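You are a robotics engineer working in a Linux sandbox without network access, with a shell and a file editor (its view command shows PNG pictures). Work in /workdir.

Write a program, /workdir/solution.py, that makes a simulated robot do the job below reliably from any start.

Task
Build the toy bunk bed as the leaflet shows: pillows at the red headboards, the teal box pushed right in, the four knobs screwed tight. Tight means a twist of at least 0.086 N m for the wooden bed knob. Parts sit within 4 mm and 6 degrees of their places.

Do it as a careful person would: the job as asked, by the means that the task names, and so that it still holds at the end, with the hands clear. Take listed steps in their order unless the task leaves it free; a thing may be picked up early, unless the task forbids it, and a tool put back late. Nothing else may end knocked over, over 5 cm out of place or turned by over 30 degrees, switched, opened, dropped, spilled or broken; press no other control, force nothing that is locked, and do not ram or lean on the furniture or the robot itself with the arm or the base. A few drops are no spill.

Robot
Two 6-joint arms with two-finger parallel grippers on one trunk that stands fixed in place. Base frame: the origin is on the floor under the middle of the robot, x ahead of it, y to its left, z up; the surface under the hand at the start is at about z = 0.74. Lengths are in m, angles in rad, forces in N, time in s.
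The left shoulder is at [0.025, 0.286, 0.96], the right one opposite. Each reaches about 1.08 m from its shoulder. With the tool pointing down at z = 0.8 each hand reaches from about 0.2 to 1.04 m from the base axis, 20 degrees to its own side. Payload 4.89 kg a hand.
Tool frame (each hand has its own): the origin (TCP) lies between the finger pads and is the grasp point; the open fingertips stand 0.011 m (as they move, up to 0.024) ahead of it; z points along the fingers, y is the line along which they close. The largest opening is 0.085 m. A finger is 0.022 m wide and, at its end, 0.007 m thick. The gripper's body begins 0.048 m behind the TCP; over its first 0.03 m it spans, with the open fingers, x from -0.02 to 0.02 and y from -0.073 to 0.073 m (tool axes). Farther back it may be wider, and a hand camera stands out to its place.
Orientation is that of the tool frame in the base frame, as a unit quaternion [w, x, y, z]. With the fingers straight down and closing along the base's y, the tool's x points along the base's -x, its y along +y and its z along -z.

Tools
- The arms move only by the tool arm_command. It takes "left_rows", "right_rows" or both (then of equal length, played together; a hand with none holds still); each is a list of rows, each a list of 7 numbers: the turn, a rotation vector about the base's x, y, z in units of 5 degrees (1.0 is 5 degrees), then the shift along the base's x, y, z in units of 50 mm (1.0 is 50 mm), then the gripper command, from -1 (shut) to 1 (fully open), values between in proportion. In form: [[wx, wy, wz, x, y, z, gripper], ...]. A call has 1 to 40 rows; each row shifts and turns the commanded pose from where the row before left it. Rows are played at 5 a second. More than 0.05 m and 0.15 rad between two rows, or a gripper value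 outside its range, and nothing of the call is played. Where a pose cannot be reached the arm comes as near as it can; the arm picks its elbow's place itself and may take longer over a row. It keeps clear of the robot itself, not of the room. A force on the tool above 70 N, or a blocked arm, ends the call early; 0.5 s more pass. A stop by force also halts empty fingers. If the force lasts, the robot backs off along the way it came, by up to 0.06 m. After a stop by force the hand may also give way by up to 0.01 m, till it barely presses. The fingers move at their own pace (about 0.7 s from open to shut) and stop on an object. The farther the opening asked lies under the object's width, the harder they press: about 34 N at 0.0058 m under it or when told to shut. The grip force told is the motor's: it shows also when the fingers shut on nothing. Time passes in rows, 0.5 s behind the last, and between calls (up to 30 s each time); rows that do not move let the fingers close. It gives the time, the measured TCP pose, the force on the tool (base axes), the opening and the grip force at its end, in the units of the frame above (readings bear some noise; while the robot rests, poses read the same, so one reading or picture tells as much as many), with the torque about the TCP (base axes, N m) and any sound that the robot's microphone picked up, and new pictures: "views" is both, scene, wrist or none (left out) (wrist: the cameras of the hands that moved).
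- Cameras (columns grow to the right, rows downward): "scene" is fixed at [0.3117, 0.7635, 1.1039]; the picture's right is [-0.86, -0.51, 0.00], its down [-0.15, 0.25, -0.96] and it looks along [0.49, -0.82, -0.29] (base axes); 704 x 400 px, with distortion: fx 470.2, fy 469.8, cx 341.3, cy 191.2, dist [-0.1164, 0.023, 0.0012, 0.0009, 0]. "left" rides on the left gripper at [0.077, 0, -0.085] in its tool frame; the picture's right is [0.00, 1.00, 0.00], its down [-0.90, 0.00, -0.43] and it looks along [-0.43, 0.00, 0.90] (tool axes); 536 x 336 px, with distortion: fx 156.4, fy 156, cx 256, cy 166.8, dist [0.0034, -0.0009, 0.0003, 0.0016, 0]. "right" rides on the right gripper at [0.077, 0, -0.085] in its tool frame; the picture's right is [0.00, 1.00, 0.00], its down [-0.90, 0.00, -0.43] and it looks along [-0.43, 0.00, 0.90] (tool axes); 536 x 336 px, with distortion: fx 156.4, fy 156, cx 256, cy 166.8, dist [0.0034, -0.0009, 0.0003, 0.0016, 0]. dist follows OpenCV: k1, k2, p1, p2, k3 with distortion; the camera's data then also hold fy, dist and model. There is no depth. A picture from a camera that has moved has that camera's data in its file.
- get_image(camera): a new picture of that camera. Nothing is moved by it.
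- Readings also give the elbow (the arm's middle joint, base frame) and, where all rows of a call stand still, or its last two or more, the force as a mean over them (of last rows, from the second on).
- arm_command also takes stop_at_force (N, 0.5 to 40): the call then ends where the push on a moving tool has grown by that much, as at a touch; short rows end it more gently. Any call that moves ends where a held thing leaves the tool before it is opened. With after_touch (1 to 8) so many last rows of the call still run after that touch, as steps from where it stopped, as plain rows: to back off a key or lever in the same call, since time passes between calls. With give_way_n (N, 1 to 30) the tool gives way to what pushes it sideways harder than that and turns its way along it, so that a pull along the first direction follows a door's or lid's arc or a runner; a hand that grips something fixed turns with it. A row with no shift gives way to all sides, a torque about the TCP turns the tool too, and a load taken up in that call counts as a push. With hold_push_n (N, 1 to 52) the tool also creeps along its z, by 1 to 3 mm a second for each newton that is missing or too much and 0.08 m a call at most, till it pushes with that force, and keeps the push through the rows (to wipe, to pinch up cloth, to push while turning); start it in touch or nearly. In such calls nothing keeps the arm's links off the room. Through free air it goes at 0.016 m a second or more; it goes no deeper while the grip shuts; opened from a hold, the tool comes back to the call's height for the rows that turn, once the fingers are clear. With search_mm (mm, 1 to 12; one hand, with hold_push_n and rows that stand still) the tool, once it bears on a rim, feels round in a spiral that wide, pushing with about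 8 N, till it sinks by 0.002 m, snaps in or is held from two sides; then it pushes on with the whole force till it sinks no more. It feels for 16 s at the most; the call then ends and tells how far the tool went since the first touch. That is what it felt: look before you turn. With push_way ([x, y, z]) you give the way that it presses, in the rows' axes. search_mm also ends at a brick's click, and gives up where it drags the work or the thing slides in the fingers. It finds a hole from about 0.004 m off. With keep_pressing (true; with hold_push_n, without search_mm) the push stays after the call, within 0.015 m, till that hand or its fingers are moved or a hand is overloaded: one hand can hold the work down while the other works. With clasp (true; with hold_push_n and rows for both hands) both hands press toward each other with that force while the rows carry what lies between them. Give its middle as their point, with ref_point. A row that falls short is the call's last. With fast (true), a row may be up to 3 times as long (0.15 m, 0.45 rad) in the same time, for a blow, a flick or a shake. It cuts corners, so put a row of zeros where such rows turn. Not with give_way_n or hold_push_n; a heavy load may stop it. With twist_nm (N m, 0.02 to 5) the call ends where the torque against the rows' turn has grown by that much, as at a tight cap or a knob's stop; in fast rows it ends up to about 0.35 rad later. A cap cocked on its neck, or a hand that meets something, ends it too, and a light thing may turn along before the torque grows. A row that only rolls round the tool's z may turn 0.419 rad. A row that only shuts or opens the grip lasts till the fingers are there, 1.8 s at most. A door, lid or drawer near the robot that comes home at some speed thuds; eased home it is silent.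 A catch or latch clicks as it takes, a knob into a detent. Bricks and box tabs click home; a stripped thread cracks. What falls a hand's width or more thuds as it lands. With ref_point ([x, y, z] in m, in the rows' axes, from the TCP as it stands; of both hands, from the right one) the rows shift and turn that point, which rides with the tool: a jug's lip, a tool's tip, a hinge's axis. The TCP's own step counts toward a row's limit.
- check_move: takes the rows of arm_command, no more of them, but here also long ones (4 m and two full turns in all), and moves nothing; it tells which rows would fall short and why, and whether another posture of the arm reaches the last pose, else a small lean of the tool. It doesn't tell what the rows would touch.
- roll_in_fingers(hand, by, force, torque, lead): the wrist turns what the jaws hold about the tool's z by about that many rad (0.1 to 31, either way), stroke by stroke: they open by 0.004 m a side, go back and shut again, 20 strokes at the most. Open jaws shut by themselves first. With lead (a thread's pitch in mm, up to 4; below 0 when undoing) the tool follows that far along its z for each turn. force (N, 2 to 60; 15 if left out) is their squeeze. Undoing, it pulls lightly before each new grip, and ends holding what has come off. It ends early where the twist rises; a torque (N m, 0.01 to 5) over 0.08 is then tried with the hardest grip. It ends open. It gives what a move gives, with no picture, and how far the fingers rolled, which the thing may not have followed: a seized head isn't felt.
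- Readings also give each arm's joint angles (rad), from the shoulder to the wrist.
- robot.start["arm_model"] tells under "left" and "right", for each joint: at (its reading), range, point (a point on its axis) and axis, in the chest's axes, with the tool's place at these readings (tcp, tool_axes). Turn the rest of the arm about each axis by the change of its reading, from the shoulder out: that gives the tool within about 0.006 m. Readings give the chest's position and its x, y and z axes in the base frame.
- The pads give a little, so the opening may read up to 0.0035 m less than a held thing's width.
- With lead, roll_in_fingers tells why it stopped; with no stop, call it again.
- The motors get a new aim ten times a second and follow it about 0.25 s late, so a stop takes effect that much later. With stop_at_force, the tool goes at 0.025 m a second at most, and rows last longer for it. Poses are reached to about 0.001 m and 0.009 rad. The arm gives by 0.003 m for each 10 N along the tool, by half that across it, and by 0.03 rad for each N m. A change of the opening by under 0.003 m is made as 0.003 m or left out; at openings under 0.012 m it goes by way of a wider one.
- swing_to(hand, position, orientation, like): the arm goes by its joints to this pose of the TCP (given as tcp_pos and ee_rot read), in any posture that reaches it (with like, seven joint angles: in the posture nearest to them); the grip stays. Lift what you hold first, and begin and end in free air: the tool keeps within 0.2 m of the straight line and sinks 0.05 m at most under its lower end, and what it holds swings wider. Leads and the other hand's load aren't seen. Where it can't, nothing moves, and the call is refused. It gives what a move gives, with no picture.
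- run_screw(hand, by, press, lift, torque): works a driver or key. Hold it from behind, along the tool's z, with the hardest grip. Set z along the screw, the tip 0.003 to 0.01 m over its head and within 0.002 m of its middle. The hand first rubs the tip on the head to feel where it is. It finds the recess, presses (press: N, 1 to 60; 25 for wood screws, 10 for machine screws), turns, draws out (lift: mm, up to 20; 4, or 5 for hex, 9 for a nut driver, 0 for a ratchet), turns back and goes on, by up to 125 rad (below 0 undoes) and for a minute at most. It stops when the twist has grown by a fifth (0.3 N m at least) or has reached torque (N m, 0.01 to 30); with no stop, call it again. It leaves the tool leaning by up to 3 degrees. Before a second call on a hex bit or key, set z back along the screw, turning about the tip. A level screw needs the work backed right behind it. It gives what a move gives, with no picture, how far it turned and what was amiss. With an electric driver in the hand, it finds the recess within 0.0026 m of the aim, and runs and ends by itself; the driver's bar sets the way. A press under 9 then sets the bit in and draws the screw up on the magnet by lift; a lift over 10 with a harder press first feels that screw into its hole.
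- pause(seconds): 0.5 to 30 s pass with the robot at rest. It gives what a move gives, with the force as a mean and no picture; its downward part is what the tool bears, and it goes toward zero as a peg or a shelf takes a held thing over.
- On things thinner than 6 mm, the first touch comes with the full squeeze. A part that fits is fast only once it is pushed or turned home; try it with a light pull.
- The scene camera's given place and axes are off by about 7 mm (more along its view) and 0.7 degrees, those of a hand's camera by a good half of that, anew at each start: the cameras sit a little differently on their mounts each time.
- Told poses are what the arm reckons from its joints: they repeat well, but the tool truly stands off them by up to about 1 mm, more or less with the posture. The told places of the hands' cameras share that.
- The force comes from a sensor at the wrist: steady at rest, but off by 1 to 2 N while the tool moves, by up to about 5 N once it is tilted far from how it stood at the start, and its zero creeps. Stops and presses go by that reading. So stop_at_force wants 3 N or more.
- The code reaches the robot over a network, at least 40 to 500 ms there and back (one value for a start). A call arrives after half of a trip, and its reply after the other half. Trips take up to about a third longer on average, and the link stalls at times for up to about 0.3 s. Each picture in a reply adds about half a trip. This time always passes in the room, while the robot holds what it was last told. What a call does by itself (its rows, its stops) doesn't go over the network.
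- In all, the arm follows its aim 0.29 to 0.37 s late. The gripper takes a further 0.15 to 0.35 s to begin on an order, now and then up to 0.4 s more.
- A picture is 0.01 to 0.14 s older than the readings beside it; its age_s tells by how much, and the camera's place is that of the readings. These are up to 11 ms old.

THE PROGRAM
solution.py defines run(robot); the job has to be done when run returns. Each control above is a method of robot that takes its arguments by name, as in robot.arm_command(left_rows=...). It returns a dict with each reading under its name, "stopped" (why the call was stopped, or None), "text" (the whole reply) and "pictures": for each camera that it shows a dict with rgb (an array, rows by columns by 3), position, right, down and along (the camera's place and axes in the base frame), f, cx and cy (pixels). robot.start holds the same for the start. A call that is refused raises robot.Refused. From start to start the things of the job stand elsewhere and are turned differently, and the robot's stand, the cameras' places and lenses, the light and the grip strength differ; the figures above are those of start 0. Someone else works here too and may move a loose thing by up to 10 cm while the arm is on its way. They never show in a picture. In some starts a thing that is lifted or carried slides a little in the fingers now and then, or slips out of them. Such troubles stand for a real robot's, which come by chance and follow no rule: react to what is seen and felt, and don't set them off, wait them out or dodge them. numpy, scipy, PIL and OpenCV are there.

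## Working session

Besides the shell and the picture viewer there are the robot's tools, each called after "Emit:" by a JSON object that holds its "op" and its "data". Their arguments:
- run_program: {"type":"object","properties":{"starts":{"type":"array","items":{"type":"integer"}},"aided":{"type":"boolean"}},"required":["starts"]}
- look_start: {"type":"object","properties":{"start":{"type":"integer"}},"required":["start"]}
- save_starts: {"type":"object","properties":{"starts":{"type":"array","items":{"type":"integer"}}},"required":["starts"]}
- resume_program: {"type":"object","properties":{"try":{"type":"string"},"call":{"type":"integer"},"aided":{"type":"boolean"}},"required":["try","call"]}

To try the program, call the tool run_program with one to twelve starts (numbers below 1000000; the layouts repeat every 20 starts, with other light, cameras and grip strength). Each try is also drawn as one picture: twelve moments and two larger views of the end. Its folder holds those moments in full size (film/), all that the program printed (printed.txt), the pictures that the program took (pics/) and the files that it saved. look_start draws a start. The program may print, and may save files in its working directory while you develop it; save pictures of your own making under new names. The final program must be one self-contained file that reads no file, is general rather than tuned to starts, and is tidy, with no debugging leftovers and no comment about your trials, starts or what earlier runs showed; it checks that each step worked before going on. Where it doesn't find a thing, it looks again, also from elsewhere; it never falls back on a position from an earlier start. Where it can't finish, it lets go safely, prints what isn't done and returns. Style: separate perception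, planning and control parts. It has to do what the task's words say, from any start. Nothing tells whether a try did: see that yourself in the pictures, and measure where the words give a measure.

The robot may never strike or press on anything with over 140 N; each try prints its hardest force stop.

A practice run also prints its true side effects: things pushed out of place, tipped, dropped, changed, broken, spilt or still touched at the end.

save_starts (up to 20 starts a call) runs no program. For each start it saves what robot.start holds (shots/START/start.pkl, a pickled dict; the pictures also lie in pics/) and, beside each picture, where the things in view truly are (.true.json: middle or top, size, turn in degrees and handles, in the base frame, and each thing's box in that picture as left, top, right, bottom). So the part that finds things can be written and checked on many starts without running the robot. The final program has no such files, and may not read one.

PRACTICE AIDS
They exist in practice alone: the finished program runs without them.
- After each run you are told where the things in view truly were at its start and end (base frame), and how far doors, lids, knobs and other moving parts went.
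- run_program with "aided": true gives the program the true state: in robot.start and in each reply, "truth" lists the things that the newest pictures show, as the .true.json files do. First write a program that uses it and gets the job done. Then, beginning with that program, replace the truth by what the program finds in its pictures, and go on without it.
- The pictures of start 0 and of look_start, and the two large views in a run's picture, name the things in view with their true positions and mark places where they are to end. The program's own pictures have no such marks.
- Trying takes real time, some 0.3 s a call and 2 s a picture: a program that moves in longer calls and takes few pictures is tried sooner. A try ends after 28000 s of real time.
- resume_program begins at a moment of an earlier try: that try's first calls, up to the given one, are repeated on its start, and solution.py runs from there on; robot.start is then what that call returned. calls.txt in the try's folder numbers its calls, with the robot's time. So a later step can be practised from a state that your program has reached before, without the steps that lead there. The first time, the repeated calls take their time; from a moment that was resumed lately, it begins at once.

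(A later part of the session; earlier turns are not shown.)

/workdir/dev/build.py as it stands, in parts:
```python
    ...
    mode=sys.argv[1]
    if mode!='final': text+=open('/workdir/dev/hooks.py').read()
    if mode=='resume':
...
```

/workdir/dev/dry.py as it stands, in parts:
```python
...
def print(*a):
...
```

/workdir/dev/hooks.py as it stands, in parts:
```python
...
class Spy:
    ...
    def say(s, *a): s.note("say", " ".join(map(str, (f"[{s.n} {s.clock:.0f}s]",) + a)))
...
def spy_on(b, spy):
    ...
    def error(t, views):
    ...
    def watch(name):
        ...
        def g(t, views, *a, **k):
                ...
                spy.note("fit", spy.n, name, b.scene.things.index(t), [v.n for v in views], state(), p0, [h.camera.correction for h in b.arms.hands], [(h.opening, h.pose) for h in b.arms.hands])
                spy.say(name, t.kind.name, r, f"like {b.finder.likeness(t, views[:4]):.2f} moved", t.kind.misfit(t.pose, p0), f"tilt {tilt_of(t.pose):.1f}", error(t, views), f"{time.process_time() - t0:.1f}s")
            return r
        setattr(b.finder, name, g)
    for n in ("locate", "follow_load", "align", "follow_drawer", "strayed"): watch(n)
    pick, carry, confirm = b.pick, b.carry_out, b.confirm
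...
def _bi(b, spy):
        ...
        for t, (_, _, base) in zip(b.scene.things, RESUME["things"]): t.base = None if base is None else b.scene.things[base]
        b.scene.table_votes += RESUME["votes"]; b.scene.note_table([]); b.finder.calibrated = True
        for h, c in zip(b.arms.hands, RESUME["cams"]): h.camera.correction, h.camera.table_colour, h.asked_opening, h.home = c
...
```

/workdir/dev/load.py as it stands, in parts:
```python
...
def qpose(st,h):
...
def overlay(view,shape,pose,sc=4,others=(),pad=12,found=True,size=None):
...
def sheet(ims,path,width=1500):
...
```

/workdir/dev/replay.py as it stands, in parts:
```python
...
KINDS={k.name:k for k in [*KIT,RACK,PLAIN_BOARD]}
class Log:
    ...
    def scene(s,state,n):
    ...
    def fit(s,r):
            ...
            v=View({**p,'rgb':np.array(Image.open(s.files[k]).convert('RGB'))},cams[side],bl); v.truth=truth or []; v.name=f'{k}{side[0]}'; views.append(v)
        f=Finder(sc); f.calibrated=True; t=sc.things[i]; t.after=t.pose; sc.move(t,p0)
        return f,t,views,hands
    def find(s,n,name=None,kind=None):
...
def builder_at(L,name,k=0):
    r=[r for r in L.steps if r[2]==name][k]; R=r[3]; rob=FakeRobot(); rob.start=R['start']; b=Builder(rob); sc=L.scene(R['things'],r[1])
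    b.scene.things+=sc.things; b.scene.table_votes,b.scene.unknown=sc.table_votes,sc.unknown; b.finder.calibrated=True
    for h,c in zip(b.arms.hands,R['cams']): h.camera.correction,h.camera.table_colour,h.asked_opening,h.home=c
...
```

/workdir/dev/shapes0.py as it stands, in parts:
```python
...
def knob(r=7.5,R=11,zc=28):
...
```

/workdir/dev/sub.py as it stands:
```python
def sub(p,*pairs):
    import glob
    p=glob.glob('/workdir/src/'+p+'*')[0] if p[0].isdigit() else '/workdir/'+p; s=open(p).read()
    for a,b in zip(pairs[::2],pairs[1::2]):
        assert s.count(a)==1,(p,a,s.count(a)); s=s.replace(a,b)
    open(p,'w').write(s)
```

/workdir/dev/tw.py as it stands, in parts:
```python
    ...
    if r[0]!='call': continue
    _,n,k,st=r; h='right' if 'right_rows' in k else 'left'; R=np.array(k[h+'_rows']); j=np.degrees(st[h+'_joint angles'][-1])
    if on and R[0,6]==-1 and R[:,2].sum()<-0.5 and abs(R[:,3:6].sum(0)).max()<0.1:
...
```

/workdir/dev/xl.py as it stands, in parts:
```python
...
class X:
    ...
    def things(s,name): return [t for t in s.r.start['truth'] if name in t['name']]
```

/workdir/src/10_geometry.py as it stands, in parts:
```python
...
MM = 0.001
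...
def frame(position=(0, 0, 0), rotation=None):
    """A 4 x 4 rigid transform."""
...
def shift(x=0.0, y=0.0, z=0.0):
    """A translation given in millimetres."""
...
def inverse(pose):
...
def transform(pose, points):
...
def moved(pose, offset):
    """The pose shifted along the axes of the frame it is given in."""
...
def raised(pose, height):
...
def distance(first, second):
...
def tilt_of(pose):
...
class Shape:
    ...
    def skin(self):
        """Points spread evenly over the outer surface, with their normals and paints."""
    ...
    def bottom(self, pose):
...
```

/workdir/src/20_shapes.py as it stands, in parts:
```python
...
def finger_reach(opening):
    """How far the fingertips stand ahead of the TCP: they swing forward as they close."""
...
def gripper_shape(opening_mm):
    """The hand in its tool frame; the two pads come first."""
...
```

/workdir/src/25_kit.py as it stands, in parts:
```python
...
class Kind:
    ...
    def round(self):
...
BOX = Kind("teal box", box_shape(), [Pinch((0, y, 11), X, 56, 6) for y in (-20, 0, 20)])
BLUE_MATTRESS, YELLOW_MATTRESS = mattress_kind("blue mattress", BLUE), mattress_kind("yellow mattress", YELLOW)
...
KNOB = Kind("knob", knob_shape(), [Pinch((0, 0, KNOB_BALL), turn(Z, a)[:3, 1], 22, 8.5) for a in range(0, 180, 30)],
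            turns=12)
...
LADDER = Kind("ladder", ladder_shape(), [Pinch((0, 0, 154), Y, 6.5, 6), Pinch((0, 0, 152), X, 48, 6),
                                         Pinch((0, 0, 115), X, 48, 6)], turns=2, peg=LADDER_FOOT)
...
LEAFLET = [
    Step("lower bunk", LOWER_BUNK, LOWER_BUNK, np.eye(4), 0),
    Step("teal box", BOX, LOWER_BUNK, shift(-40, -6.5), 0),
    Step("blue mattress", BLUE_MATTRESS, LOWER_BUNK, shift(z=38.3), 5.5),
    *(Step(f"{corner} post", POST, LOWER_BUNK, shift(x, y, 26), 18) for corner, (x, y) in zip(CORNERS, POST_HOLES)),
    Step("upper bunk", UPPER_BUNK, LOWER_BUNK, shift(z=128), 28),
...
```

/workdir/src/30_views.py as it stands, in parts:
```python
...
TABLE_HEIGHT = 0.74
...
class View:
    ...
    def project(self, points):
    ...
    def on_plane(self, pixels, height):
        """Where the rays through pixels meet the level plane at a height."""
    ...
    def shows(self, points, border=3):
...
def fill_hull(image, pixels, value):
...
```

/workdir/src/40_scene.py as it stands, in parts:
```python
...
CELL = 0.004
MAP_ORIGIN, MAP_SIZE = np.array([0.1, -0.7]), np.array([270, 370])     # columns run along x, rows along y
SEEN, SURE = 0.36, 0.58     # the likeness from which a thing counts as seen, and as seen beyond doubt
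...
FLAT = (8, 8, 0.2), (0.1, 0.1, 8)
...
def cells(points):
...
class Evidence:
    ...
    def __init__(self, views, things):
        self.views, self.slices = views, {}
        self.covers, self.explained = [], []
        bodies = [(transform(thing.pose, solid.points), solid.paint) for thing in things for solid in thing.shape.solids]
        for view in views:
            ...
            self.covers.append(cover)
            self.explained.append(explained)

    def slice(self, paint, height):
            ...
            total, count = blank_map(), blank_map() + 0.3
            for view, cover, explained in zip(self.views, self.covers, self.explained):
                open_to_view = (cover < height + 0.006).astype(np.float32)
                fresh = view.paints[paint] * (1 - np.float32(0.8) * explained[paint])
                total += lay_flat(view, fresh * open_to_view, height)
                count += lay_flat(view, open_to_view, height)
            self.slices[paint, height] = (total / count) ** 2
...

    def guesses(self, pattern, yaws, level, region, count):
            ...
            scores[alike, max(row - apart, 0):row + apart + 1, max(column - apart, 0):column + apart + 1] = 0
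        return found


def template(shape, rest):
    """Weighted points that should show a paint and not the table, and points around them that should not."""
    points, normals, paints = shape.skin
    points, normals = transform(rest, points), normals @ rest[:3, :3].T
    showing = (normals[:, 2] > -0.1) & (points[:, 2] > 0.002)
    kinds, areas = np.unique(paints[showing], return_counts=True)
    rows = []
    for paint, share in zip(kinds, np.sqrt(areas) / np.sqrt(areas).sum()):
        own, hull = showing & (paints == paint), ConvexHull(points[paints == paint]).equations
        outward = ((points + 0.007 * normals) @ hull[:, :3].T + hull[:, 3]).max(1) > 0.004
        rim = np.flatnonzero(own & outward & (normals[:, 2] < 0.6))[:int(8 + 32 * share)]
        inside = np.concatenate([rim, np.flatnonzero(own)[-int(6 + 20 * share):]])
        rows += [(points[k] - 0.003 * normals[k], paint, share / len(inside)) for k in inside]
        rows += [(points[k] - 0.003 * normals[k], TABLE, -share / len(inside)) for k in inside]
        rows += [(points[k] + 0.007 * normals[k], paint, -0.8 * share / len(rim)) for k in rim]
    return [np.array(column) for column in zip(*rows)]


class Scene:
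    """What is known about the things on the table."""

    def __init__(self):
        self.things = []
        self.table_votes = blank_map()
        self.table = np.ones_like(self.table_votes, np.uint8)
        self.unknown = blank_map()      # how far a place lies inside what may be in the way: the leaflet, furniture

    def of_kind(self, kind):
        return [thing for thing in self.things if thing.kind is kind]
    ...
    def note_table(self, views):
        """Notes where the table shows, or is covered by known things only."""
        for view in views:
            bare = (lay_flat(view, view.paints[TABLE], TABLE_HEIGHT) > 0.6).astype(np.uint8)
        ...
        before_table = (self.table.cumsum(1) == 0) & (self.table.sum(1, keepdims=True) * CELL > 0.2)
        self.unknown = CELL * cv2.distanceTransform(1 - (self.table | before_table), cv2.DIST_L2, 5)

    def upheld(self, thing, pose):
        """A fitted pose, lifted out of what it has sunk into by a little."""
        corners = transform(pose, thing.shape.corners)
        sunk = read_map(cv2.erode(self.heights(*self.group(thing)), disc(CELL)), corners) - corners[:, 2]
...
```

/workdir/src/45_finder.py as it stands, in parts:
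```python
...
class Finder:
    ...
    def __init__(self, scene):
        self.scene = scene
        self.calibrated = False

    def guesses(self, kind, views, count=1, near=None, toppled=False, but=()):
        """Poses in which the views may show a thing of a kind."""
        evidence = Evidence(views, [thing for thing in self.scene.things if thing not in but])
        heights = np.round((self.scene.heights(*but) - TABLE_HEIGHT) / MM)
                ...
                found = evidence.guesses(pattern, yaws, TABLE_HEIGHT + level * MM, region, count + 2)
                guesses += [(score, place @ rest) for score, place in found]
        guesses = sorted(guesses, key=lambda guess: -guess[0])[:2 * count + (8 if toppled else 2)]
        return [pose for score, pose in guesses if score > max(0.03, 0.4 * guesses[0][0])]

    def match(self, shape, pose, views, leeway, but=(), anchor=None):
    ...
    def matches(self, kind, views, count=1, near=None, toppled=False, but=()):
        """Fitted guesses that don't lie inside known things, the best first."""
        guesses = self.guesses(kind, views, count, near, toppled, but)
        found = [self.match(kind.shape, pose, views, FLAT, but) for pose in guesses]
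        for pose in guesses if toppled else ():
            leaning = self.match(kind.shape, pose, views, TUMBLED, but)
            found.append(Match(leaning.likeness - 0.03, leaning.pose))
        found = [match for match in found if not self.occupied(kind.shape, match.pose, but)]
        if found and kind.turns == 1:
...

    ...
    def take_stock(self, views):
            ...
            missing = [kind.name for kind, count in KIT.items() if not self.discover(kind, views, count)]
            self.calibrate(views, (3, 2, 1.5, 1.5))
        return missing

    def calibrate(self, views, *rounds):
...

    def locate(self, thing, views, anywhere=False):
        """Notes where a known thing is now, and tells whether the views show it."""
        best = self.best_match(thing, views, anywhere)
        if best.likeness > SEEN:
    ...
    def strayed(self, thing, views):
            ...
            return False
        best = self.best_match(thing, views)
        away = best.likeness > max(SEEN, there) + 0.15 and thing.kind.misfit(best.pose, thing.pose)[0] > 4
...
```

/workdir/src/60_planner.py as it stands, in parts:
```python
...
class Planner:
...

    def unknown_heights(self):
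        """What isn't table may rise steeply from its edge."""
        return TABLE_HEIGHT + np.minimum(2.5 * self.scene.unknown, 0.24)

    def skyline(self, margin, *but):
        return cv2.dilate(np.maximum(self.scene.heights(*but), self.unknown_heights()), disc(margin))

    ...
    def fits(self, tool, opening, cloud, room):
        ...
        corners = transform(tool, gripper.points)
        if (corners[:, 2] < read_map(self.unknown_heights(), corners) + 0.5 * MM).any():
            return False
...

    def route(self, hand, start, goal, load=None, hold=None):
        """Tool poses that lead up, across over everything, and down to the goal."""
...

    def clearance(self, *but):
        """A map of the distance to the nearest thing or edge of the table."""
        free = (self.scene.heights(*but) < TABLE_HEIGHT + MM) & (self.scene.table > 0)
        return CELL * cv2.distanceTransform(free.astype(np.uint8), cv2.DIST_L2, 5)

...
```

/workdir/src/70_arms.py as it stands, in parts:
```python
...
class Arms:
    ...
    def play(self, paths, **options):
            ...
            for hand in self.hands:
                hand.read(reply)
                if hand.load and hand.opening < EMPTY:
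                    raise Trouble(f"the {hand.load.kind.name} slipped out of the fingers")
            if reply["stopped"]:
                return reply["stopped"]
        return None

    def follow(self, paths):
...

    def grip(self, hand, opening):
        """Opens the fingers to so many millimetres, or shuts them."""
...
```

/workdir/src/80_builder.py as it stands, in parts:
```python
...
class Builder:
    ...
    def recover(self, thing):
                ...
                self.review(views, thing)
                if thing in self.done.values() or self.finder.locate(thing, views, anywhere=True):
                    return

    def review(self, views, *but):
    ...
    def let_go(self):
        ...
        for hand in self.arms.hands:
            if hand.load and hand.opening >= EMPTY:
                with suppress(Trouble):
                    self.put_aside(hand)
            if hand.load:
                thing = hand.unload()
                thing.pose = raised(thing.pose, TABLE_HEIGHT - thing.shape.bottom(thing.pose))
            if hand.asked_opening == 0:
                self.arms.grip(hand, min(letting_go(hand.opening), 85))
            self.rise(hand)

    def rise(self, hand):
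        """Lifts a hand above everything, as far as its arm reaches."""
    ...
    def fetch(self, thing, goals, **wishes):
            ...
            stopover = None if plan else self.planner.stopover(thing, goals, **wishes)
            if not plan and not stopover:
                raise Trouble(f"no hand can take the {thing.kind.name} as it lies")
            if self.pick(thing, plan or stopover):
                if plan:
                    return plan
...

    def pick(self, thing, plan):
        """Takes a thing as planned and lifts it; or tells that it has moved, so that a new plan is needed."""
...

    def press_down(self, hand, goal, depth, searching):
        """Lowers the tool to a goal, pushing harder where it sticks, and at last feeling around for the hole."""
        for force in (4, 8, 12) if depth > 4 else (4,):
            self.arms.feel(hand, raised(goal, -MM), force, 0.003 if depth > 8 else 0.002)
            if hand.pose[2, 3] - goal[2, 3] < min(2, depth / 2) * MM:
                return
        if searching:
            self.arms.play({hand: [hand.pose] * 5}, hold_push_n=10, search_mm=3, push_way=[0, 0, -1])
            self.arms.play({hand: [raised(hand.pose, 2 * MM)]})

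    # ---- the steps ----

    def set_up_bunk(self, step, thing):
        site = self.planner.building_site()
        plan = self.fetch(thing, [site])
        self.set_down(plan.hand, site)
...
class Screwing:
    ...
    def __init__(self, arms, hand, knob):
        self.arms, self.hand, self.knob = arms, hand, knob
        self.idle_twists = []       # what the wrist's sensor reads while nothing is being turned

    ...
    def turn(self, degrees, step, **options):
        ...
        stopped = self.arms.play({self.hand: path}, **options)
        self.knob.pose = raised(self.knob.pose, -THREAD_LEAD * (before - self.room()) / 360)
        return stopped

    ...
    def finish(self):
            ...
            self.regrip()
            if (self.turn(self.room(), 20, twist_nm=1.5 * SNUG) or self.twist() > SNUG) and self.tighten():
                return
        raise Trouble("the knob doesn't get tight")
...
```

View /workdir/v/a.png

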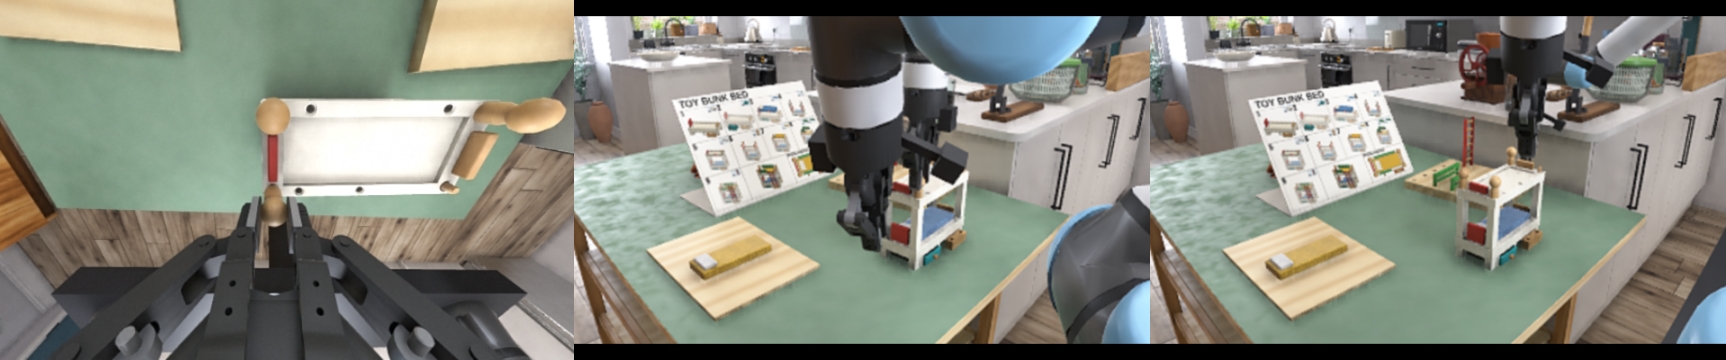

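```bash
cd /workdir && cat > /tmp/a.py <<'E'
exec(open('/workdir/dev/replay.py').read())
L=Log('021_start38'); print([(k,os.path.basename(L.files[k])) for k in (25,444,464,504)])
f,t,views,hands=L.fit(L.find(444)); a=views[0].rgb
f2,t2,v2,_=L.fit(L.find(461,'locate','knob'))
ims=[cv2.resize(a[...,::-1].astype(np.uint8),None,fx=1.4,fy=1.4)]+[cv2.resize(v.rgb[...,::-1].astype(np.uint8),None,fx=1.4,fy=1.4) for v in v2[1:2]]
sheet(ims,'/workdir/v/a.png',1600)
st=L.calls[445][3]; print(st['text'][-700:]); T=qpose(st,'right')
for th in f.scene.things: 
    g=gripper_shape(36).gap(transform(inverse(T)@th.pose,th.shape.skin[0])).min()
    if g<0.09: print(th.kind.name,g)
print(np.array(L.calls[445][2]['right_rows'])[[0,-2,-1]])
E
OMP_NUM_THREADS=1 python3 /tmp/a.py
```

```text
[(25, '030_left.png'), (444, '490_right.png'), (464, '511_right.png'), (504, '552_right.png')]
0, 2.4, 2.248, 1.306, 0.579]
left_elbow: [-0.0751, 0.429, 1.363]
right_tcp_pos: [0.6603, -0.2842, 0.8401]
right_ee_rot: [0.001, -0.162, 0.987, -0.002]
right_force: [0.1, 0.1, 0.6]
right_wrist_torque: [0.0, 0.01, 0.0]
right_opening: 0.036
right_grasp_force: 0.1
right_joint angles: [0.003, 0.49, 0.0, 1.782, 2.276, 1.574, -0.321]
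right_elbow: [0.2599, -0.412, 1.3352]
right joints allow a turn about the tool's z of: [3.316, -2.618]
chest position: [0.0, 0.0, 0.9602]
chest axes: [[1.0, 0.0, -0.0001], [0.0, 1.0, 0.0], [0.0001, 0.0, 1.0]]
stopped in row 10 (right hand): the force on the tool changed by as much as was asked; the commanded pose now lies on the row's line, as far along as the tool got
drilled board 0.03103539124902842
knob 0.014374839322732832
[[-0.003  0.001  0.002 -0.     0.    -0.094 -0.153]
 [-0.003  0.001  0.002 -0.     0.    -0.094 -0.153]
 [ 0.    -0.     0.     0.     0.     0.    -0.153]]
```

View /workdir/v/a.png

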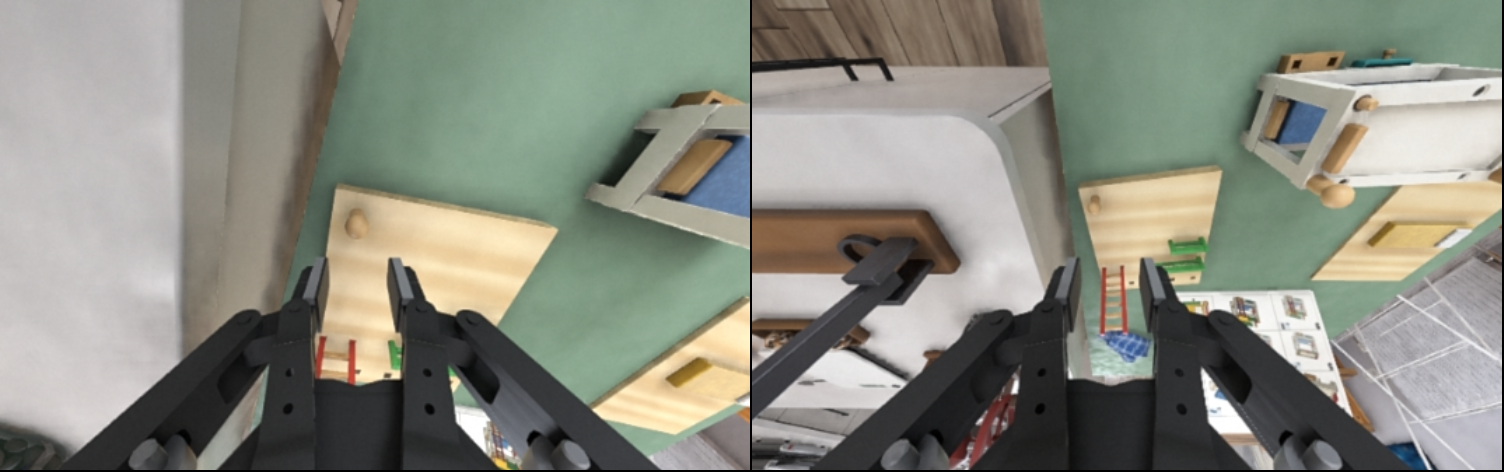

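```bash
cd /workdir && cat > /tmp/a.py <<'E'
exec(open('/workdir/dev/replay.py').read())
L=Log('021_start38')
f,t,views,hands=L.fit(L.find(444)); f2,t2,v2,_=L.fit(L.find(461,'locate','knob')); a,b=views[0],v2[1]
for z in (0.88,0.89,0.9,0.91,0.92): print(z,a.on_plane(np.array([[183,200],[180,50]])/1.4,z)[:,1],b.on_plane(np.array([[1030-752,240],[1012-752,180]])/1.4,z)[:,:2].ravel())
print('table edge',a.on_plane(np.array([[318,180],[345,50]])/1.4,0.74)[:,:2].ravel(), b.on_plane(np.array([[1060-752,160]])/1.4,0.74))
print('counter near end',b.on_plane(np.array([[850-752,116]])/1.4,0.9))
T=qpose(L.calls[445][3],'right'); P=transform(T,gripper_shape(36).points); print(P[np.argsort(P[:,1])[:4]])
for run in sorted(glob.glob('/workdir/runs/02[01]_*')):
    L=Log(os.path.basename(run)); r=L.steps[0]; sc=L.scene(r[3]['things'],r[1]); k=min(sc.of_kind(KNOB),key=lambda k:k.middle[1]); col=sc.table[:,int(cells(k.middle)[0])-25]; e=MAP_ORIGIN[1]+CELL*np.flatnonzero(col)[[0,-1]]
    print(run[-2:],'edges',e,'knob',round(k.middle[1]-e[0],3),'ladder',round(sc.the(LADDER).middle[1]-e[0],3),'box',round(sc.the(BOX).middle[1]-e[0],3))
E
OMP_NUM_THREADS=1 python3 /tmp/a.py
```

```text
0.88 [-0.367 -0.368] [ 0.652 -0.36   0.568 -0.36 ]
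0.89 [-0.361 -0.361] [ 0.642 -0.355  0.563 -0.355]
0.9 [-0.354 -0.354] [ 0.633 -0.35   0.558 -0.35 ]
0.91 [-0.347 -0.347] [ 0.624 -0.346  0.553 -0.345]
0.92 [-0.34  -0.341] [ 0.615 -0.341  0.548 -0.34 ]
table edge [ 0.646 -0.332  0.536 -0.338] [[ 0.603 -0.34   0.74 ]]
counter near end [[ 0.505 -0.46   0.9  ]]
[[ 0.669 -0.353  0.913]
 [ 0.667 -0.349  0.92 ]
 [ 0.695 -0.344  0.913]
 [ 0.694 -0.34   0.92 ]]
30 edges [-0.336  0.516] knob 0.1 ladder 0.091 box 0.112
31 edges [-0.432  0.416] knob 0.113 ladder 0.083 box 0.115
32 edges [-0.388  0.468] knob 0.083 ladder 0.091 box 0.104
33 edges [-0.436  0.42 ] knob 0.061 ladder 0.086 box 0.09
34 edges [-0.488  0.368] knob 0.091 ladder 0.095 box 0.109
35 edges [-0.436  0.416] knob 0.077 ladder 0.073 box 0.091
36 edges [-0.44   0.416] knob 0.105 ladder 0.113 box 0.125
37 edges [-0.384  0.468] knob 0.118 ladder 0.105 box 0.128
38 edges [-0.336  0.52 ] knob 0.052 ladder 0.085 box 0.084
39 edges [-0.336  0.516] knob 0.085 ladder 0.075 box 0.097
40 edges [-0.384  0.468] knob 0.142 ladder 0.121 box 0.148
41 edges [-0.436  0.416] knob 0.105 ladder 0.098 box 0.118
```

```bash
cd /workdir && cat > /tmp/a.py <<'E'
exec(open('/workdir/dev/replay.py').read())
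L=Log('021_start39'); ims=[]
for n in (86,95):
    f,t,views,hands=L.fit(L.find(n)); 
    for v in views:
        ims.append(overlay(v,t.shape,t.after,others=f.scene.bodies(t),size=(700,420),pad=25))
sheet(ims,'/workdir/v/a.png',1700)
E
OMP_NUM_THREADS=1 python3 /tmp/a.py
```

```text
(no output)
```

View /workdir/v/a.png

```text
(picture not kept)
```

```bash
cd /workdir && cat > dev/t5.py <<'E'
"""logged error of the load relative to the bed, by kind and look"""
exec(open('/workdir/dev/replay.py').read())
np.set_printoptions(precision=1)
TN={"lower bunk": "lower toy", "upper bunk": "upper toy", "blue mattress": "blue", "yellow mattress": "yellow", "post": "bed post","long rail": "long", "short rail": "short", "ladder": "ladder", "teal box": "bed box", "knob": "bed knob"}
def err(L,vs,t):
    c=[x for k in vs for x in L.pics[k][4] if TN[t.kind.name] in x['name']]
    return (t.middle-min(c,key=lambda x:norm(x['centre']-t.middle))['centre'])*1000 if c else None
if __name__=='__main__':
  E={}; T={}
  for run in sorted(glob.glob('/workdir/runs/'+sys.argv[1])):
    L=Log(os.path.basename(run))
    for a,b_ in zip(L.steps,L.steps[1:]+[(0,1e9)]):
        step=next(s for s in LEAFLET if s.name==a[2])
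        for i,r in enumerate([r for r in L.fits if a[1]<r[1]<=b_[1] and r[2]=='follow_load'][:2]):
            sc=Scene(); sc.things+=[Thing(KINDS[k],p) for k,p,_ in r[5]]; t=sc.things[r[3]]; e,eb=err(L,r[4],t),err(L,r[4],sc.the(step.base))
            hp=min((h[1] for h in r[8]),key=lambda P:distance(P,t.pose))
            if e is not None and eb is not None and step.depth: E.setdefault((t.kind.name,i),[]).append(hp[:3,:3].T@(e-eb))
        for r in L.fits:
            if a[1]<r[1]<=b_[1] and r[2]=='align': T.setdefault(r[5][r[3]][0],[]).append(round(tilt_of(r[5][r[3]][1]),1))
  for k,v in E.items(): print(k,len(v),'mean',np.mean(v,0),'sd',np.std(v,0),'max',np.abs(v).max(0))
  for k,v in T.items(): print(k,sorted(v)[-6:])
E
OMP_NUM_THREADS=1 python3 dev/t5.py '02[01]_*'
```

```text
('blue mattress', 0) 12 mean [-0.4 -0.2  0.4] sd [0.5 0.3 0.5] max [1.6 0.8 1.4]
('blue mattress', 1) 12 mean [-0.6 -0.1  0.9] sd [0.6 0.3 0.6] max [1.8 0.7 2.1]
('post', 0) 44 mean [-0.3  0.2  0.2] sd [0.4 0.4 0.4] max [1.4 1.  1.1]
('post', 1) 44 mean [-0.3  0.1  0.3] sd [0.5 0.5 0.4] max [1.2 0.9 1.1]
('upper bunk', 0) 11 mean [ 0.   0.2 -0.4] sd [0.4 0.5 0.4] max [0.9 1.1 1.1]
('upper bunk', 1) 11 mean [ 0.2  0.  -0.6] sd [0.3 0.4 0.5] max [0.8 0.8 1.3]
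('knob', 0) 42 mean [0.  0.  0.7] sd [0.5 0.5 0.5] max [1.4 1.2 1.7]
('knob', 1) 42 mean [0.2 0.  0.8] sd [0.5 0.5 0.5] max [1.  1.1 1.5]
('yellow mattress', 0) 9 mean [-0.3 -0.1  0.9] sd [0.4 0.5 0.4] max [0.9 0.9 1.5]
('yellow mattress', 1) 9 mean [-0.4  0.1  0.9] sd [0.6 0.2 0.4] max [1.4 0.4 1.6]
('long rail', 0) 9 mean [ 0.  -0.1  1. ] sd [0.4 0.6 0.3] max [0.8 1.1 1.4]
('long rail', 1) 9 mean [ 0.2 -0.1  1. ] sd [0.5 0.4 0.2] max [0.9 0.8 1.5]
('short rail', 0) 9 mean [ 0.1 -0.6  1. ] sd [0.4 0.5 0.3] max [0.8 1.2 1.3]
('short rail', 1) 9 mean [ 0.3 -0.6  1.2] sd [0.6 0.5 0.4] max [1.4 1.2 1.8]
('ladder', 0) 9 mean [ 0.1 -0.2  1. ] sd [0.5 0.5 0.9] max [0.8 1.  2.7]
('ladder', 1) 9 mean [-0.3 -0.5  1.2] sd [0.4 0.5 0.9] max [1.2 1.  2.8]
blue mattress [0.8, 1.3, 1.3, 1.4, 1.7, 2.6]
post [0.5, 0.6, 0.6, 0.7, 0.7, 0.7]
upper bunk [0.2, 0.2, 0.3, 0.3, 0.3, 0.5]
knob [0.6, 0.7, 0.7, 0.8, 0.8, 0.9]
yellow mattress [0.2, 0.2, 0.2, 0.2, 0.5, 0.7]
long rail [0.5, 0.5, 0.6, 0.6, 0.9, 1.2]
short rail [0.7, 0.7, 0.9, 0.9, 0.9, 1.0]
ladder [0.2, 0.4, 0.4, 0.4, 0.4, 0.5]
```

```bash
cd /workdir && cat > /tmp/e.py <<'E'
import sys; sys.path.insert(0,'/workdir/dev')
from sub import sub
# ---- scene: walls, evidence refinement
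sub('40','''        self.unknown = blank_map()      # how far a place lies inside what may be in the way: the leaflet, furniture
''','''        self.unknown = blank_map()      # how far a place lies inside what may be in the way: the leaflet, furniture
        self.surroundings = blank_map() + TABLE_HEIGHT      # how high that may stand
''','''        """Notes where the table shows, or is covered by known things only."""
''','''        """Notes where the table is. What else stands on it may rise steeply, and what stands beside it sheer."""
''','''cv2.distanceTransform(1 - (self.table | before_table), cv2.DIST_L2, 5)
''','''cv2.distanceTransform(1 - (self.table | before_table), cv2.DIST_L2, 5)
        beside = blank_map() + 1
        fill_hull(beside, np.argwhere(self.unknown.T == 0), 0)
        self.surroundings = TABLE_HEIGHT + np.minimum(2.5 * self.unknown + 0.19 * beside, 0.24)
''','''        self.covers, self.explained = [], []
''','''        self.covers, self.fresh = [], []
''','''            self.explained.append(explained)
''','''            self.fresh.append(view.paints * (1 - np.float32(0.8) * explained))
''','''            for view, cover, explained in zip(self.views, self.covers, self.explained):
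                open_to_view = (cover < height + 0.006).astype(np.float32)
                fresh = view.paints[paint] * (1 - np.float32(0.8) * explained[paint])
                total += lay_flat(view, fresh * open_to_view, height)
''','''            for view, cover, fresh in zip(self.views, self.covers, self.fresh):
                open_to_view = (cover < height + 0.006).astype(np.float32)
                total += lay_flat(view, fresh[paint] * open_to_view, height)
''','''        return found


def template(''','''        return found

    def scores(self, pattern, places):
        """How well a template fits at each of an array of poses."""
        points, paints, weights = pattern
        spots = points @ places[:, :3, :3].transpose(0, 2, 1) + places[:, None, :3, 3]
        total, count = 0.0, 0.3
        for view, cover, fresh in zip(self.views, self.covers, self.fresh):
            if view.shows(places[0, :3, 3], 10):
                column, row = np.moveaxis(np.clip(np.round(view.project(spots)), 0, view.size - 1).astype(int), 2, 0)
                open_to_view = cover[row, column] < spots[..., 2] + 0.006
                total, count = total + fresh[paints, row, column] * open_to_view, count + open_to_view
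        return ((total / count) ** 2 * (spots[..., 2] > TABLE_HEIGHT - 0.004)) @ weights

    def leaning(self, pattern, place):
        """The pose near a level one, tipped and lifted at will, in which a template fits best."""
        random, best = np.random.default_rng(0), place[None]
        for spread in (1, 0.8, 0.6, 0.4, 0.3, 0.2, 0.1):
            places = best[random.integers(len(best), size=250)]
            turns = Rotation.from_rotvec(spread * random.normal(0, (22, 22, 10), (len(places), 3)), degrees=True)
            places[:, :3, :3] = turns.as_matrix() @ places[:, :3, :3]
            places[:, :3, 3] += spread * random.normal(0, (0.009, 0.009, 0.016), (len(places), 3))
            places = np.concatenate([best, places])
            best = places[np.argsort(-self.scores(pattern, places))[:6]]
        return best[0]


def template(''')
sub('45','''        """Poses in which the views may show a thing of a kind."""
''','''        """Pairs of a level and a leaning pose in which the views may show a thing of a kind."""
''','''                guesses += [(score, place @ rest) for score, place in found]
''','''                guesses += [(score, place, rest, pattern) for score, place in found]
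''','''        return [pose for score, pose in guesses if score > max(0.03, 0.4 * guesses[0][0])]
''','''        may_lean = self.stock_known and (toppled or kind.turns == 1)
        return [(place @ rest, evidence.leaning(pattern, place) @ rest if may_lean else None)
                for score, place, rest, pattern in guesses if score > max(0.02, 0.4 * guesses[0][0])]
''','''        guesses = self.guesses(kind, views, count, near, toppled, but)
        found = [self.match(kind.shape, pose, views, FLAT, but) for pose in guesses]
        for pose in guesses if toppled else ():
            leaning = self.match(kind.shape, pose, views, TUMBLED, but)
            found.append(Match(leaning.likeness - 0.03, leaning.pose))
''','''        found = []
        for level, leaning in self.guesses(kind, views, count, near, toppled, but):
            found.append(self.match(kind.shape, level, views, FLAT, but))
            if leaning is not None:
                found.append(self.match(kind.shape, leaning, views, TUMBLED, but))
                found[-1].likeness -= 0.04
''','''        self.calibrated = False
''','''        self.calibrated = self.stock_known = False
''','''            self.calibrate(views, (3, 2, 1.5, 1.5))
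''','''            self.calibrate(views, (3, 2, 1.5, 1.5))
        self.stock_known = not missing
''')
# ---- planner
sub('60','''    def unknown_heights(self):
        """What isn't table may rise steeply from its edge."""
        return TABLE_HEIGHT + np.minimum(2.5 * self.scene.unknown, 0.24)

''','','self.scene.heights(*but), self.unknown_heights())','self.scene.heights(*but), self.scene.surroundings)','read_map(self.unknown_heights(), corners)','read_map(self.scene.surroundings, corners)',
'''    def route(self,''','''    def drag(self, thing):
        """A hand, its pose with shut fingers on a thing, and the shift that draws the thing into the open; or None."""
        points, clearance = transform(thing.pose, thing.shape.skin[0]), self.clearance(thing, above=thing.middle[2])
        upward = points[(thing.shape.skin[1] @ thing.pose[2, :3] > 0.7) & (points[:, 2] > thing.middle[2])]
        touch = upward[(norm((upward - thing.middle)[:, :2], axis=1) - 4 * upward[:, 2]).argmin()]
        shifts = [0.04 * turn(Z, bearing)[:3, 0] for bearing in range(0, 360, 15)]
        pull = max(shifts, key=lambda way: sum(read_map(clearance, points + k * way).min() for k in (0.3, 0.6, 1, 1.3)))
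        cloud, skyline = self.cloud(thing), self.skyline(0.05, thing)
        tools = [hand_pose(touch, heading, pitch) @ turn(Z, roll) @ frame(-finger_reach(0) * Z)
                 for pitch, roll, heading in product((0, 20, 40), (0, 90, 180, 270), range(0, 360, 30))]
        options = [(self.strain(hand, tool, skyline), hand, raised(tool, 0.012 * np.sin(np.radians(steepness(tool)))))
                   for hand in self.hands for tool in tools]
        for cost, hand, tool in sorted(options, key=lambda option: option[0]):
            if cost < np.inf and self.fits(tool, 0, cloud, 3) and self.fits(moved(tool, pull), 0, cloud, 3):
                return hand, tool, pull
        return None

    def route(self,''','''    def clearance(self, *but):
        """A map of the distance to the nearest thing or edge of the table."""
        free = (self.scene.heights(*but) < TABLE_HEIGHT + MM) & (self.scene.table > 0)
''','''    def close_looks(self, hand, point):
        """Poses from which a hand sees a point from near by, from different sides."""
        height = max(point[2] + 0.07, read_map(self.skyline(0.08), point) + 0.015)
        tools = [hand_pose((*point[:2], height), heading) @ shift(x=25) for heading in (-100, 0, 100)]
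        return [tool for tool in tools if hand.kinematics.reaches(tool)]

    def clearance(self, *but, above=TABLE_HEIGHT + MM):
        """A map of the distance to the nearest edge of the table or thing that stands above a height."""
        free = (self.scene.heights(*but) < above) & (self.scene.table > 0)
''')
# ---- arms
sub('70','''                hand.read(reply)
                if hand.load and hand.opening < EMPTY:
                    raise Trouble(f"the {hand.load.kind.name} slipped out of the fingers")
''','''                hand.read(reply)
            for hand in self.hands:
                if hand.load and hand.opening < max(hand.grasp.width - 6, EMPTY):
                    thing = hand.unload()
                    thing.pose = raised(thing.pose, TABLE_HEIGHT - thing.shape.bottom(thing.pose))
                    raise Trouble(f"the {thing.kind.name} slipped out of the fingers")
''','''    def grip(self,''','''    def jiggle(self, hand):
        """Rubs round in a small circle with a light push, so that a load which bears on a rim drops in."""
        low = raised(hand.pose, -1.2 * MM)
        self.play({hand: [moved(low, 2.2 * MM * turn(Z, angle)[:3, 0]) for angle in range(0, 390, 30)] + [low]})

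    def grip(self,''')
# ---- builder
s=open('/workdir/src/80_builder.py').read()
a=s.index('    def press_down('); b=s.index('    # ---- the steps')
s=s[:a]+'''    def press_down(self, hand, goal, depth, searching):
        """Lowers the tool to a goal. A load that sticks is jiggled, pushed harder, and at last felt into its hole."""
        def arrives(force):
            self.arms.feel(hand, raised(goal, -MM), force, 0.003 if depth > 8 else 0.002)
            return hand.pose[2, 3] - goal[2, 3] < min(2, depth / 2) * MM

        may_hang_unfelt = hand.load.kind in (BLUE_MATTRESS, YELLOW_MATTRESS)
        if arrives(4) and not may_hang_unfelt:
            return
        self.arms.jiggle(hand)
        if not any(map(arrives, (4, 8, 12) if depth > 4 else (4,))) and searching:
            self.arms.play({hand: [hand.pose] * 5}, hold_push_n=10, search_mm=3, push_way=[0, 0, -1])
            self.arms.play({hand: [raised(hand.pose, 2 * MM)]})

'''+s[b:]
open('/workdir/src/80_builder.py','w').write(s)
sub('80','''            if hand.load and hand.opening >= EMPTY:
                with suppress(Trouble):
                    self.put_aside(hand)
            if hand.load:
                thing = hand.unload()
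                thing.pose = raised(thing.pose, TABLE_HEIGHT - thing.shape.bottom(thing.pose))
''','''            if hand.load:
                with suppress(Trouble):
                    self.put_aside(hand)
            if hand.load:
                with suppress(Trouble):
                    self.arms.feel(hand, raised(hand.pose, TABLE_HEIGHT - hand.load.shape.bottom(hand.load.pose)), 4)
                    self.release(hand)
''','''                if thing in self.done.values() or self.finder.locate(thing, views, anywhere=True):
                    return
''','''                if thing in self.done.values() or self.track_down(thing, views):
                    return

    def track_down(self, thing, views):
        """Takes a close look at what is most like a lost thing in the views, and tells whether that is it."""
        suspect = self.finder.best_match(thing, views, anywhere=True)
        if suspect.likeness < SEEN / 3:
            return False
        self.scene.move(thing, suspect.pose)
        if suspect.likeness < SURE:
            hand = self.hand_for(thing.middle)
            poses = self.planner.close_looks(hand, thing.middle)
            for pose in poses:
                self.make_way(hand, thing.middle, poses)
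                self.travel(hand, pose)
                views = self.arms.look(hand) + views
        return self.finder.locate(thing, views)

    def hand_for(self, point):
        """The hand on whose side a point lies."""
        return max(self.arms.hands, key=lambda hand: hand.sign * point[1])
''','''            if not plan and not stopover:
                raise Trouble(f"no hand can take the {thing.kind.name} as it lies")
            if self.pick(thing, plan or stopover):
''','''            if not plan and not stopover:
                self.drag_out(thing)
            elif self.pick(thing, plan or stopover):
''','''    def pick(self, thing, plan):''','''    def drag_out(self, thing):
        """Draws a thing that the fingers can't get around into the open, with a fingertip on top of it."""
        plan = self.planner.drag(thing)
        if not plan:
            raise Trouble(f"no hand can get at the {thing.kind.name} as it lies")
        hand, tool, pull = plan
        self.make_way(hand, thing.middle, [tool, moved(tool, pull)])
        self.travel(hand, raised(tool, 0.03))
        self.arms.grip(hand, 0)
        self.arms.feel(hand, raised(tool, -0.012), 4, 0.003)
        self.arms.feel(hand, raised(hand.pose, -1.5 * MM), 10)
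        self.arms.feel(hand, moved(hand.pose, pull - MM * Z), 10)
        self.arms.feel(hand, raised(hand.pose, HOVER), 10)
        thing.pose = moved(thing.pose, pull)
        if not self.finder.locate(thing, self.arms.look()):
            raise Trouble(f"the {thing.kind.name} didn't follow the finger")

    def pick(self, thing, plan):''','''            if (self.turn(self.room(), 20, twist_nm=1.5 * SNUG) or self.twist() > SNUG) and self.tighten():
''','''            pace = 20 if self.advance < (THREAD_LENGTH - 2.2) * MM else 11
            if (self.turn(self.room(), pace, twist_nm=1.5 * SNUG) or self.twist() > SNUG) and self.tighten():
''','''        self.knob.pose = raised(self.knob.pose, -THREAD_LEAD * (before - self.room()) / 360)
''','''        sunk = THREAD_LEAD * (before - self.room()) / 360
        self.knob.pose, self.advance = raised(self.knob.pose, -sunk), self.advance + sunk
''','''        self.idle_twists = []  ''','''        self.advance = 0.0
        self.idle_twists = []  ''')
sub('45','''    def locate(self, thing, views, anywhere=False):''','''    def locate(self, thing, views):''','self.best_match(thing, views, anywhere)','self.best_match(thing, views)')
sub('dev/hooks.py','b.finder.calibrated = True','b.finder.calibrated = b.finder.stock_known = True','"follow_drawer", "strayed")','"follow_drawer", "strayed", "best_match")',
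'''                spy.say(name, t.kind.name, r,''','''                if name == "best_match":
                    x = Thing(t.kind, r.pose); spy.say("suspect", t.kind.name, f"like {r.likeness:.2f} tilt {tilt_of(r.pose):.0f}", x.middle * 1000, error(x, views), f"{time.process_time() - t0:.1f}s"); return r
                spy.say(name, t.kind.name, r,''')
sub('dev/replay.py','f.calibrated=True','f.calibrated=f.stock_known=True','b.finder.calibrated=True','b.finder.calibrated=b.finder.stock_known=True')
E
python3 /tmp/e.py; cat > /tmp/a.py <<'E'
exec(open('/workdir/dev/replay.py').read())
for run in sorted(glob.glob('/workdir/runs/02[01]_start3*')):
    L=Log(os.path.basename(run)); R=L.steps[0][3]
    pickle.dump(([(k,p) for k,p,_ in R['things']],R['votes'].astype('f4'),None),open(f'/workdir/dev/scene{run[-2:]}.pkl','wb'))
E
export OMP_NUM_THREADS=1; python3 /tmp/a.py; (python3 dev/dry.py 20 21 22 23 24 25 26 27 28 29 > /tmp/o1 2>&1 & python3 dev/dry.py 30 31 32 33 34 35 36 37 38 39 > /tmp/o2 2>&1; wait); cat /tmp/o1 /tmp/o2 | grep -v -E '^[0-9]+ [a-z ]+ [lr]\[-?[0-9],-?[0-9],-?[0-9]+\]>\[0,0,-?[0-9]+\] t\[[-0-9,]+\] \+1[04] *$' | grep -v site | cut -c1-200
```

```text
20 teal box  l[-13,7,28]>[-13,8,30] t[0,-24,26] +14   
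20 back head post  r[-14,-6,-21]>[-8,13,59] t[0,4,107] +6   
20 back foot post  r[-4,15,76]>[-14,-6,-24] t[-4,0,107] +14   
20 front foot post  r[-15,-4,-13]>[-13,-7,-27] t[0,4,107] +14   
21 teal box  l[-11,10,43]>[-9,12,51] t[0,-24,26] +14   
21 yellow mattress  l[3,15,-78]>[11,10,-44] t[4,0,30] +14   
22 teal box  l[-11,11,45]>[-13,8,31] t[0,-24,26] +14   
22 blue mattress  l[6,10,-40]>[-5,-14,110] t[-4,0,29] +14   
22 back head knob  r[0,0,-83]>[0,0,-8] t[0,0,44] +6   
23 teal box  r[15,-2,6]>[6,14,-66] t[0,-16,26] +10 l[-13,-7,-29]>[-13,8,33] t[0,-24,26] +14   
24 teal box  l[-12,10,39]>[-12,9,38] t[0,-24,26] +14   
24 blue mattress  l[4,14,106]>[-6,-14,-65] t[-4,0,30] +14   
25 teal box  l[-13,8,30]>[-15,4,15] t[0,-24,26] +14  gap 0.16 
25 back head post  r[-7,13,62]>[-8,12,56] t[-4,0,107] +14   
25 yellow mattress  l[-1,15,-92]>[5,14,-69] t[4,0,30] +14   
26 teal box  l[-12,10,39]>[-12,8,34] t[0,-24,26] +14   
27 teal box  l[-9,12,54]>[-12,9,38] t[0,-24,26] +14   
27 blue mattress  l[5,10,-39]>[10,11,-48] t[62,0,29] +14   
28 teal box  l[-17,25,55]>[-26,16,30] t[0,-27,27] +14   
28 yellow mattress  l[4,14,-73]>[8,13,-59] t[4,0,30] +14   
29 teal box  l[-12,9,36]>[-12,9,35] t[0,-24,26] +14 bad 23  
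30 teal box  l[-12,9,38]>[-11,10,43] t[0,-24,26] +14   
31 teal box  l[-24,16,29]>[-25,17,32] t[0,-27,27] +14   
31 yellow mattress  l[0,15,-90]>[8,13,-58] t[4,0,30] +14   
32 teal box  l[-10,11,47]>[-11,10,41] t[0,-24,26] +14   
33 teal box  r[15,-3,10]>[15,1,-6] t[0,-16,26] +10 r[-15,-2,-8]>[-11,-11,-44] t[0,-24,26] +14   
33 blue mattress  l[9,-1,-2]>[-5,-14,108] t[-62,0,29] +14   
33 yellow mattress  l[0,15,-89]>[9,12,-55] t[4,0,30] +14   
34 teal box  l[-9,12,52]>[-12,8,33] t[0,-24,26] +14   
34 yellow mattress  l[5,14,-68]>[8,12,-56] t[4,0,30] +14   
35 teal box  l[-22,21,42]>[-22,21,42] t[0,-27,27] +14   
35 blue mattress  l[-6,14,-113]>[10,11,-48] t[62,0,30] +14   
36 teal box  l[-21,22,43]>[-24,18,35] t[0,-27,27] +14   
36 blue mattress  l[-5,14,-109]>[9,12,-52] t[62,0,30] +14   
37 teal box  l[-12,9,36]>[-13,8,32] t[0,-24,26] +14   
37 yellow mattress  l[-1,30,-93]>[19,24,-49] t[8,0,30] +14   
38 teal box  l[-20,23,48]>[-24,19,36] t[0,-27,27] +14   
38 front foot knob  r[-3,-15,-77]>[-14,5,19] t[0,4,45] +14 l[0,0,1]>[0,0,-23] t[0,0,44] +14   
39 teal box  l[-12,8,34]>[-12,8,34] t[0,-24,26] +14   
39 yellow mattress  l[1,15,-87]>[8,12,-56] t[4,0,30] +14   
```

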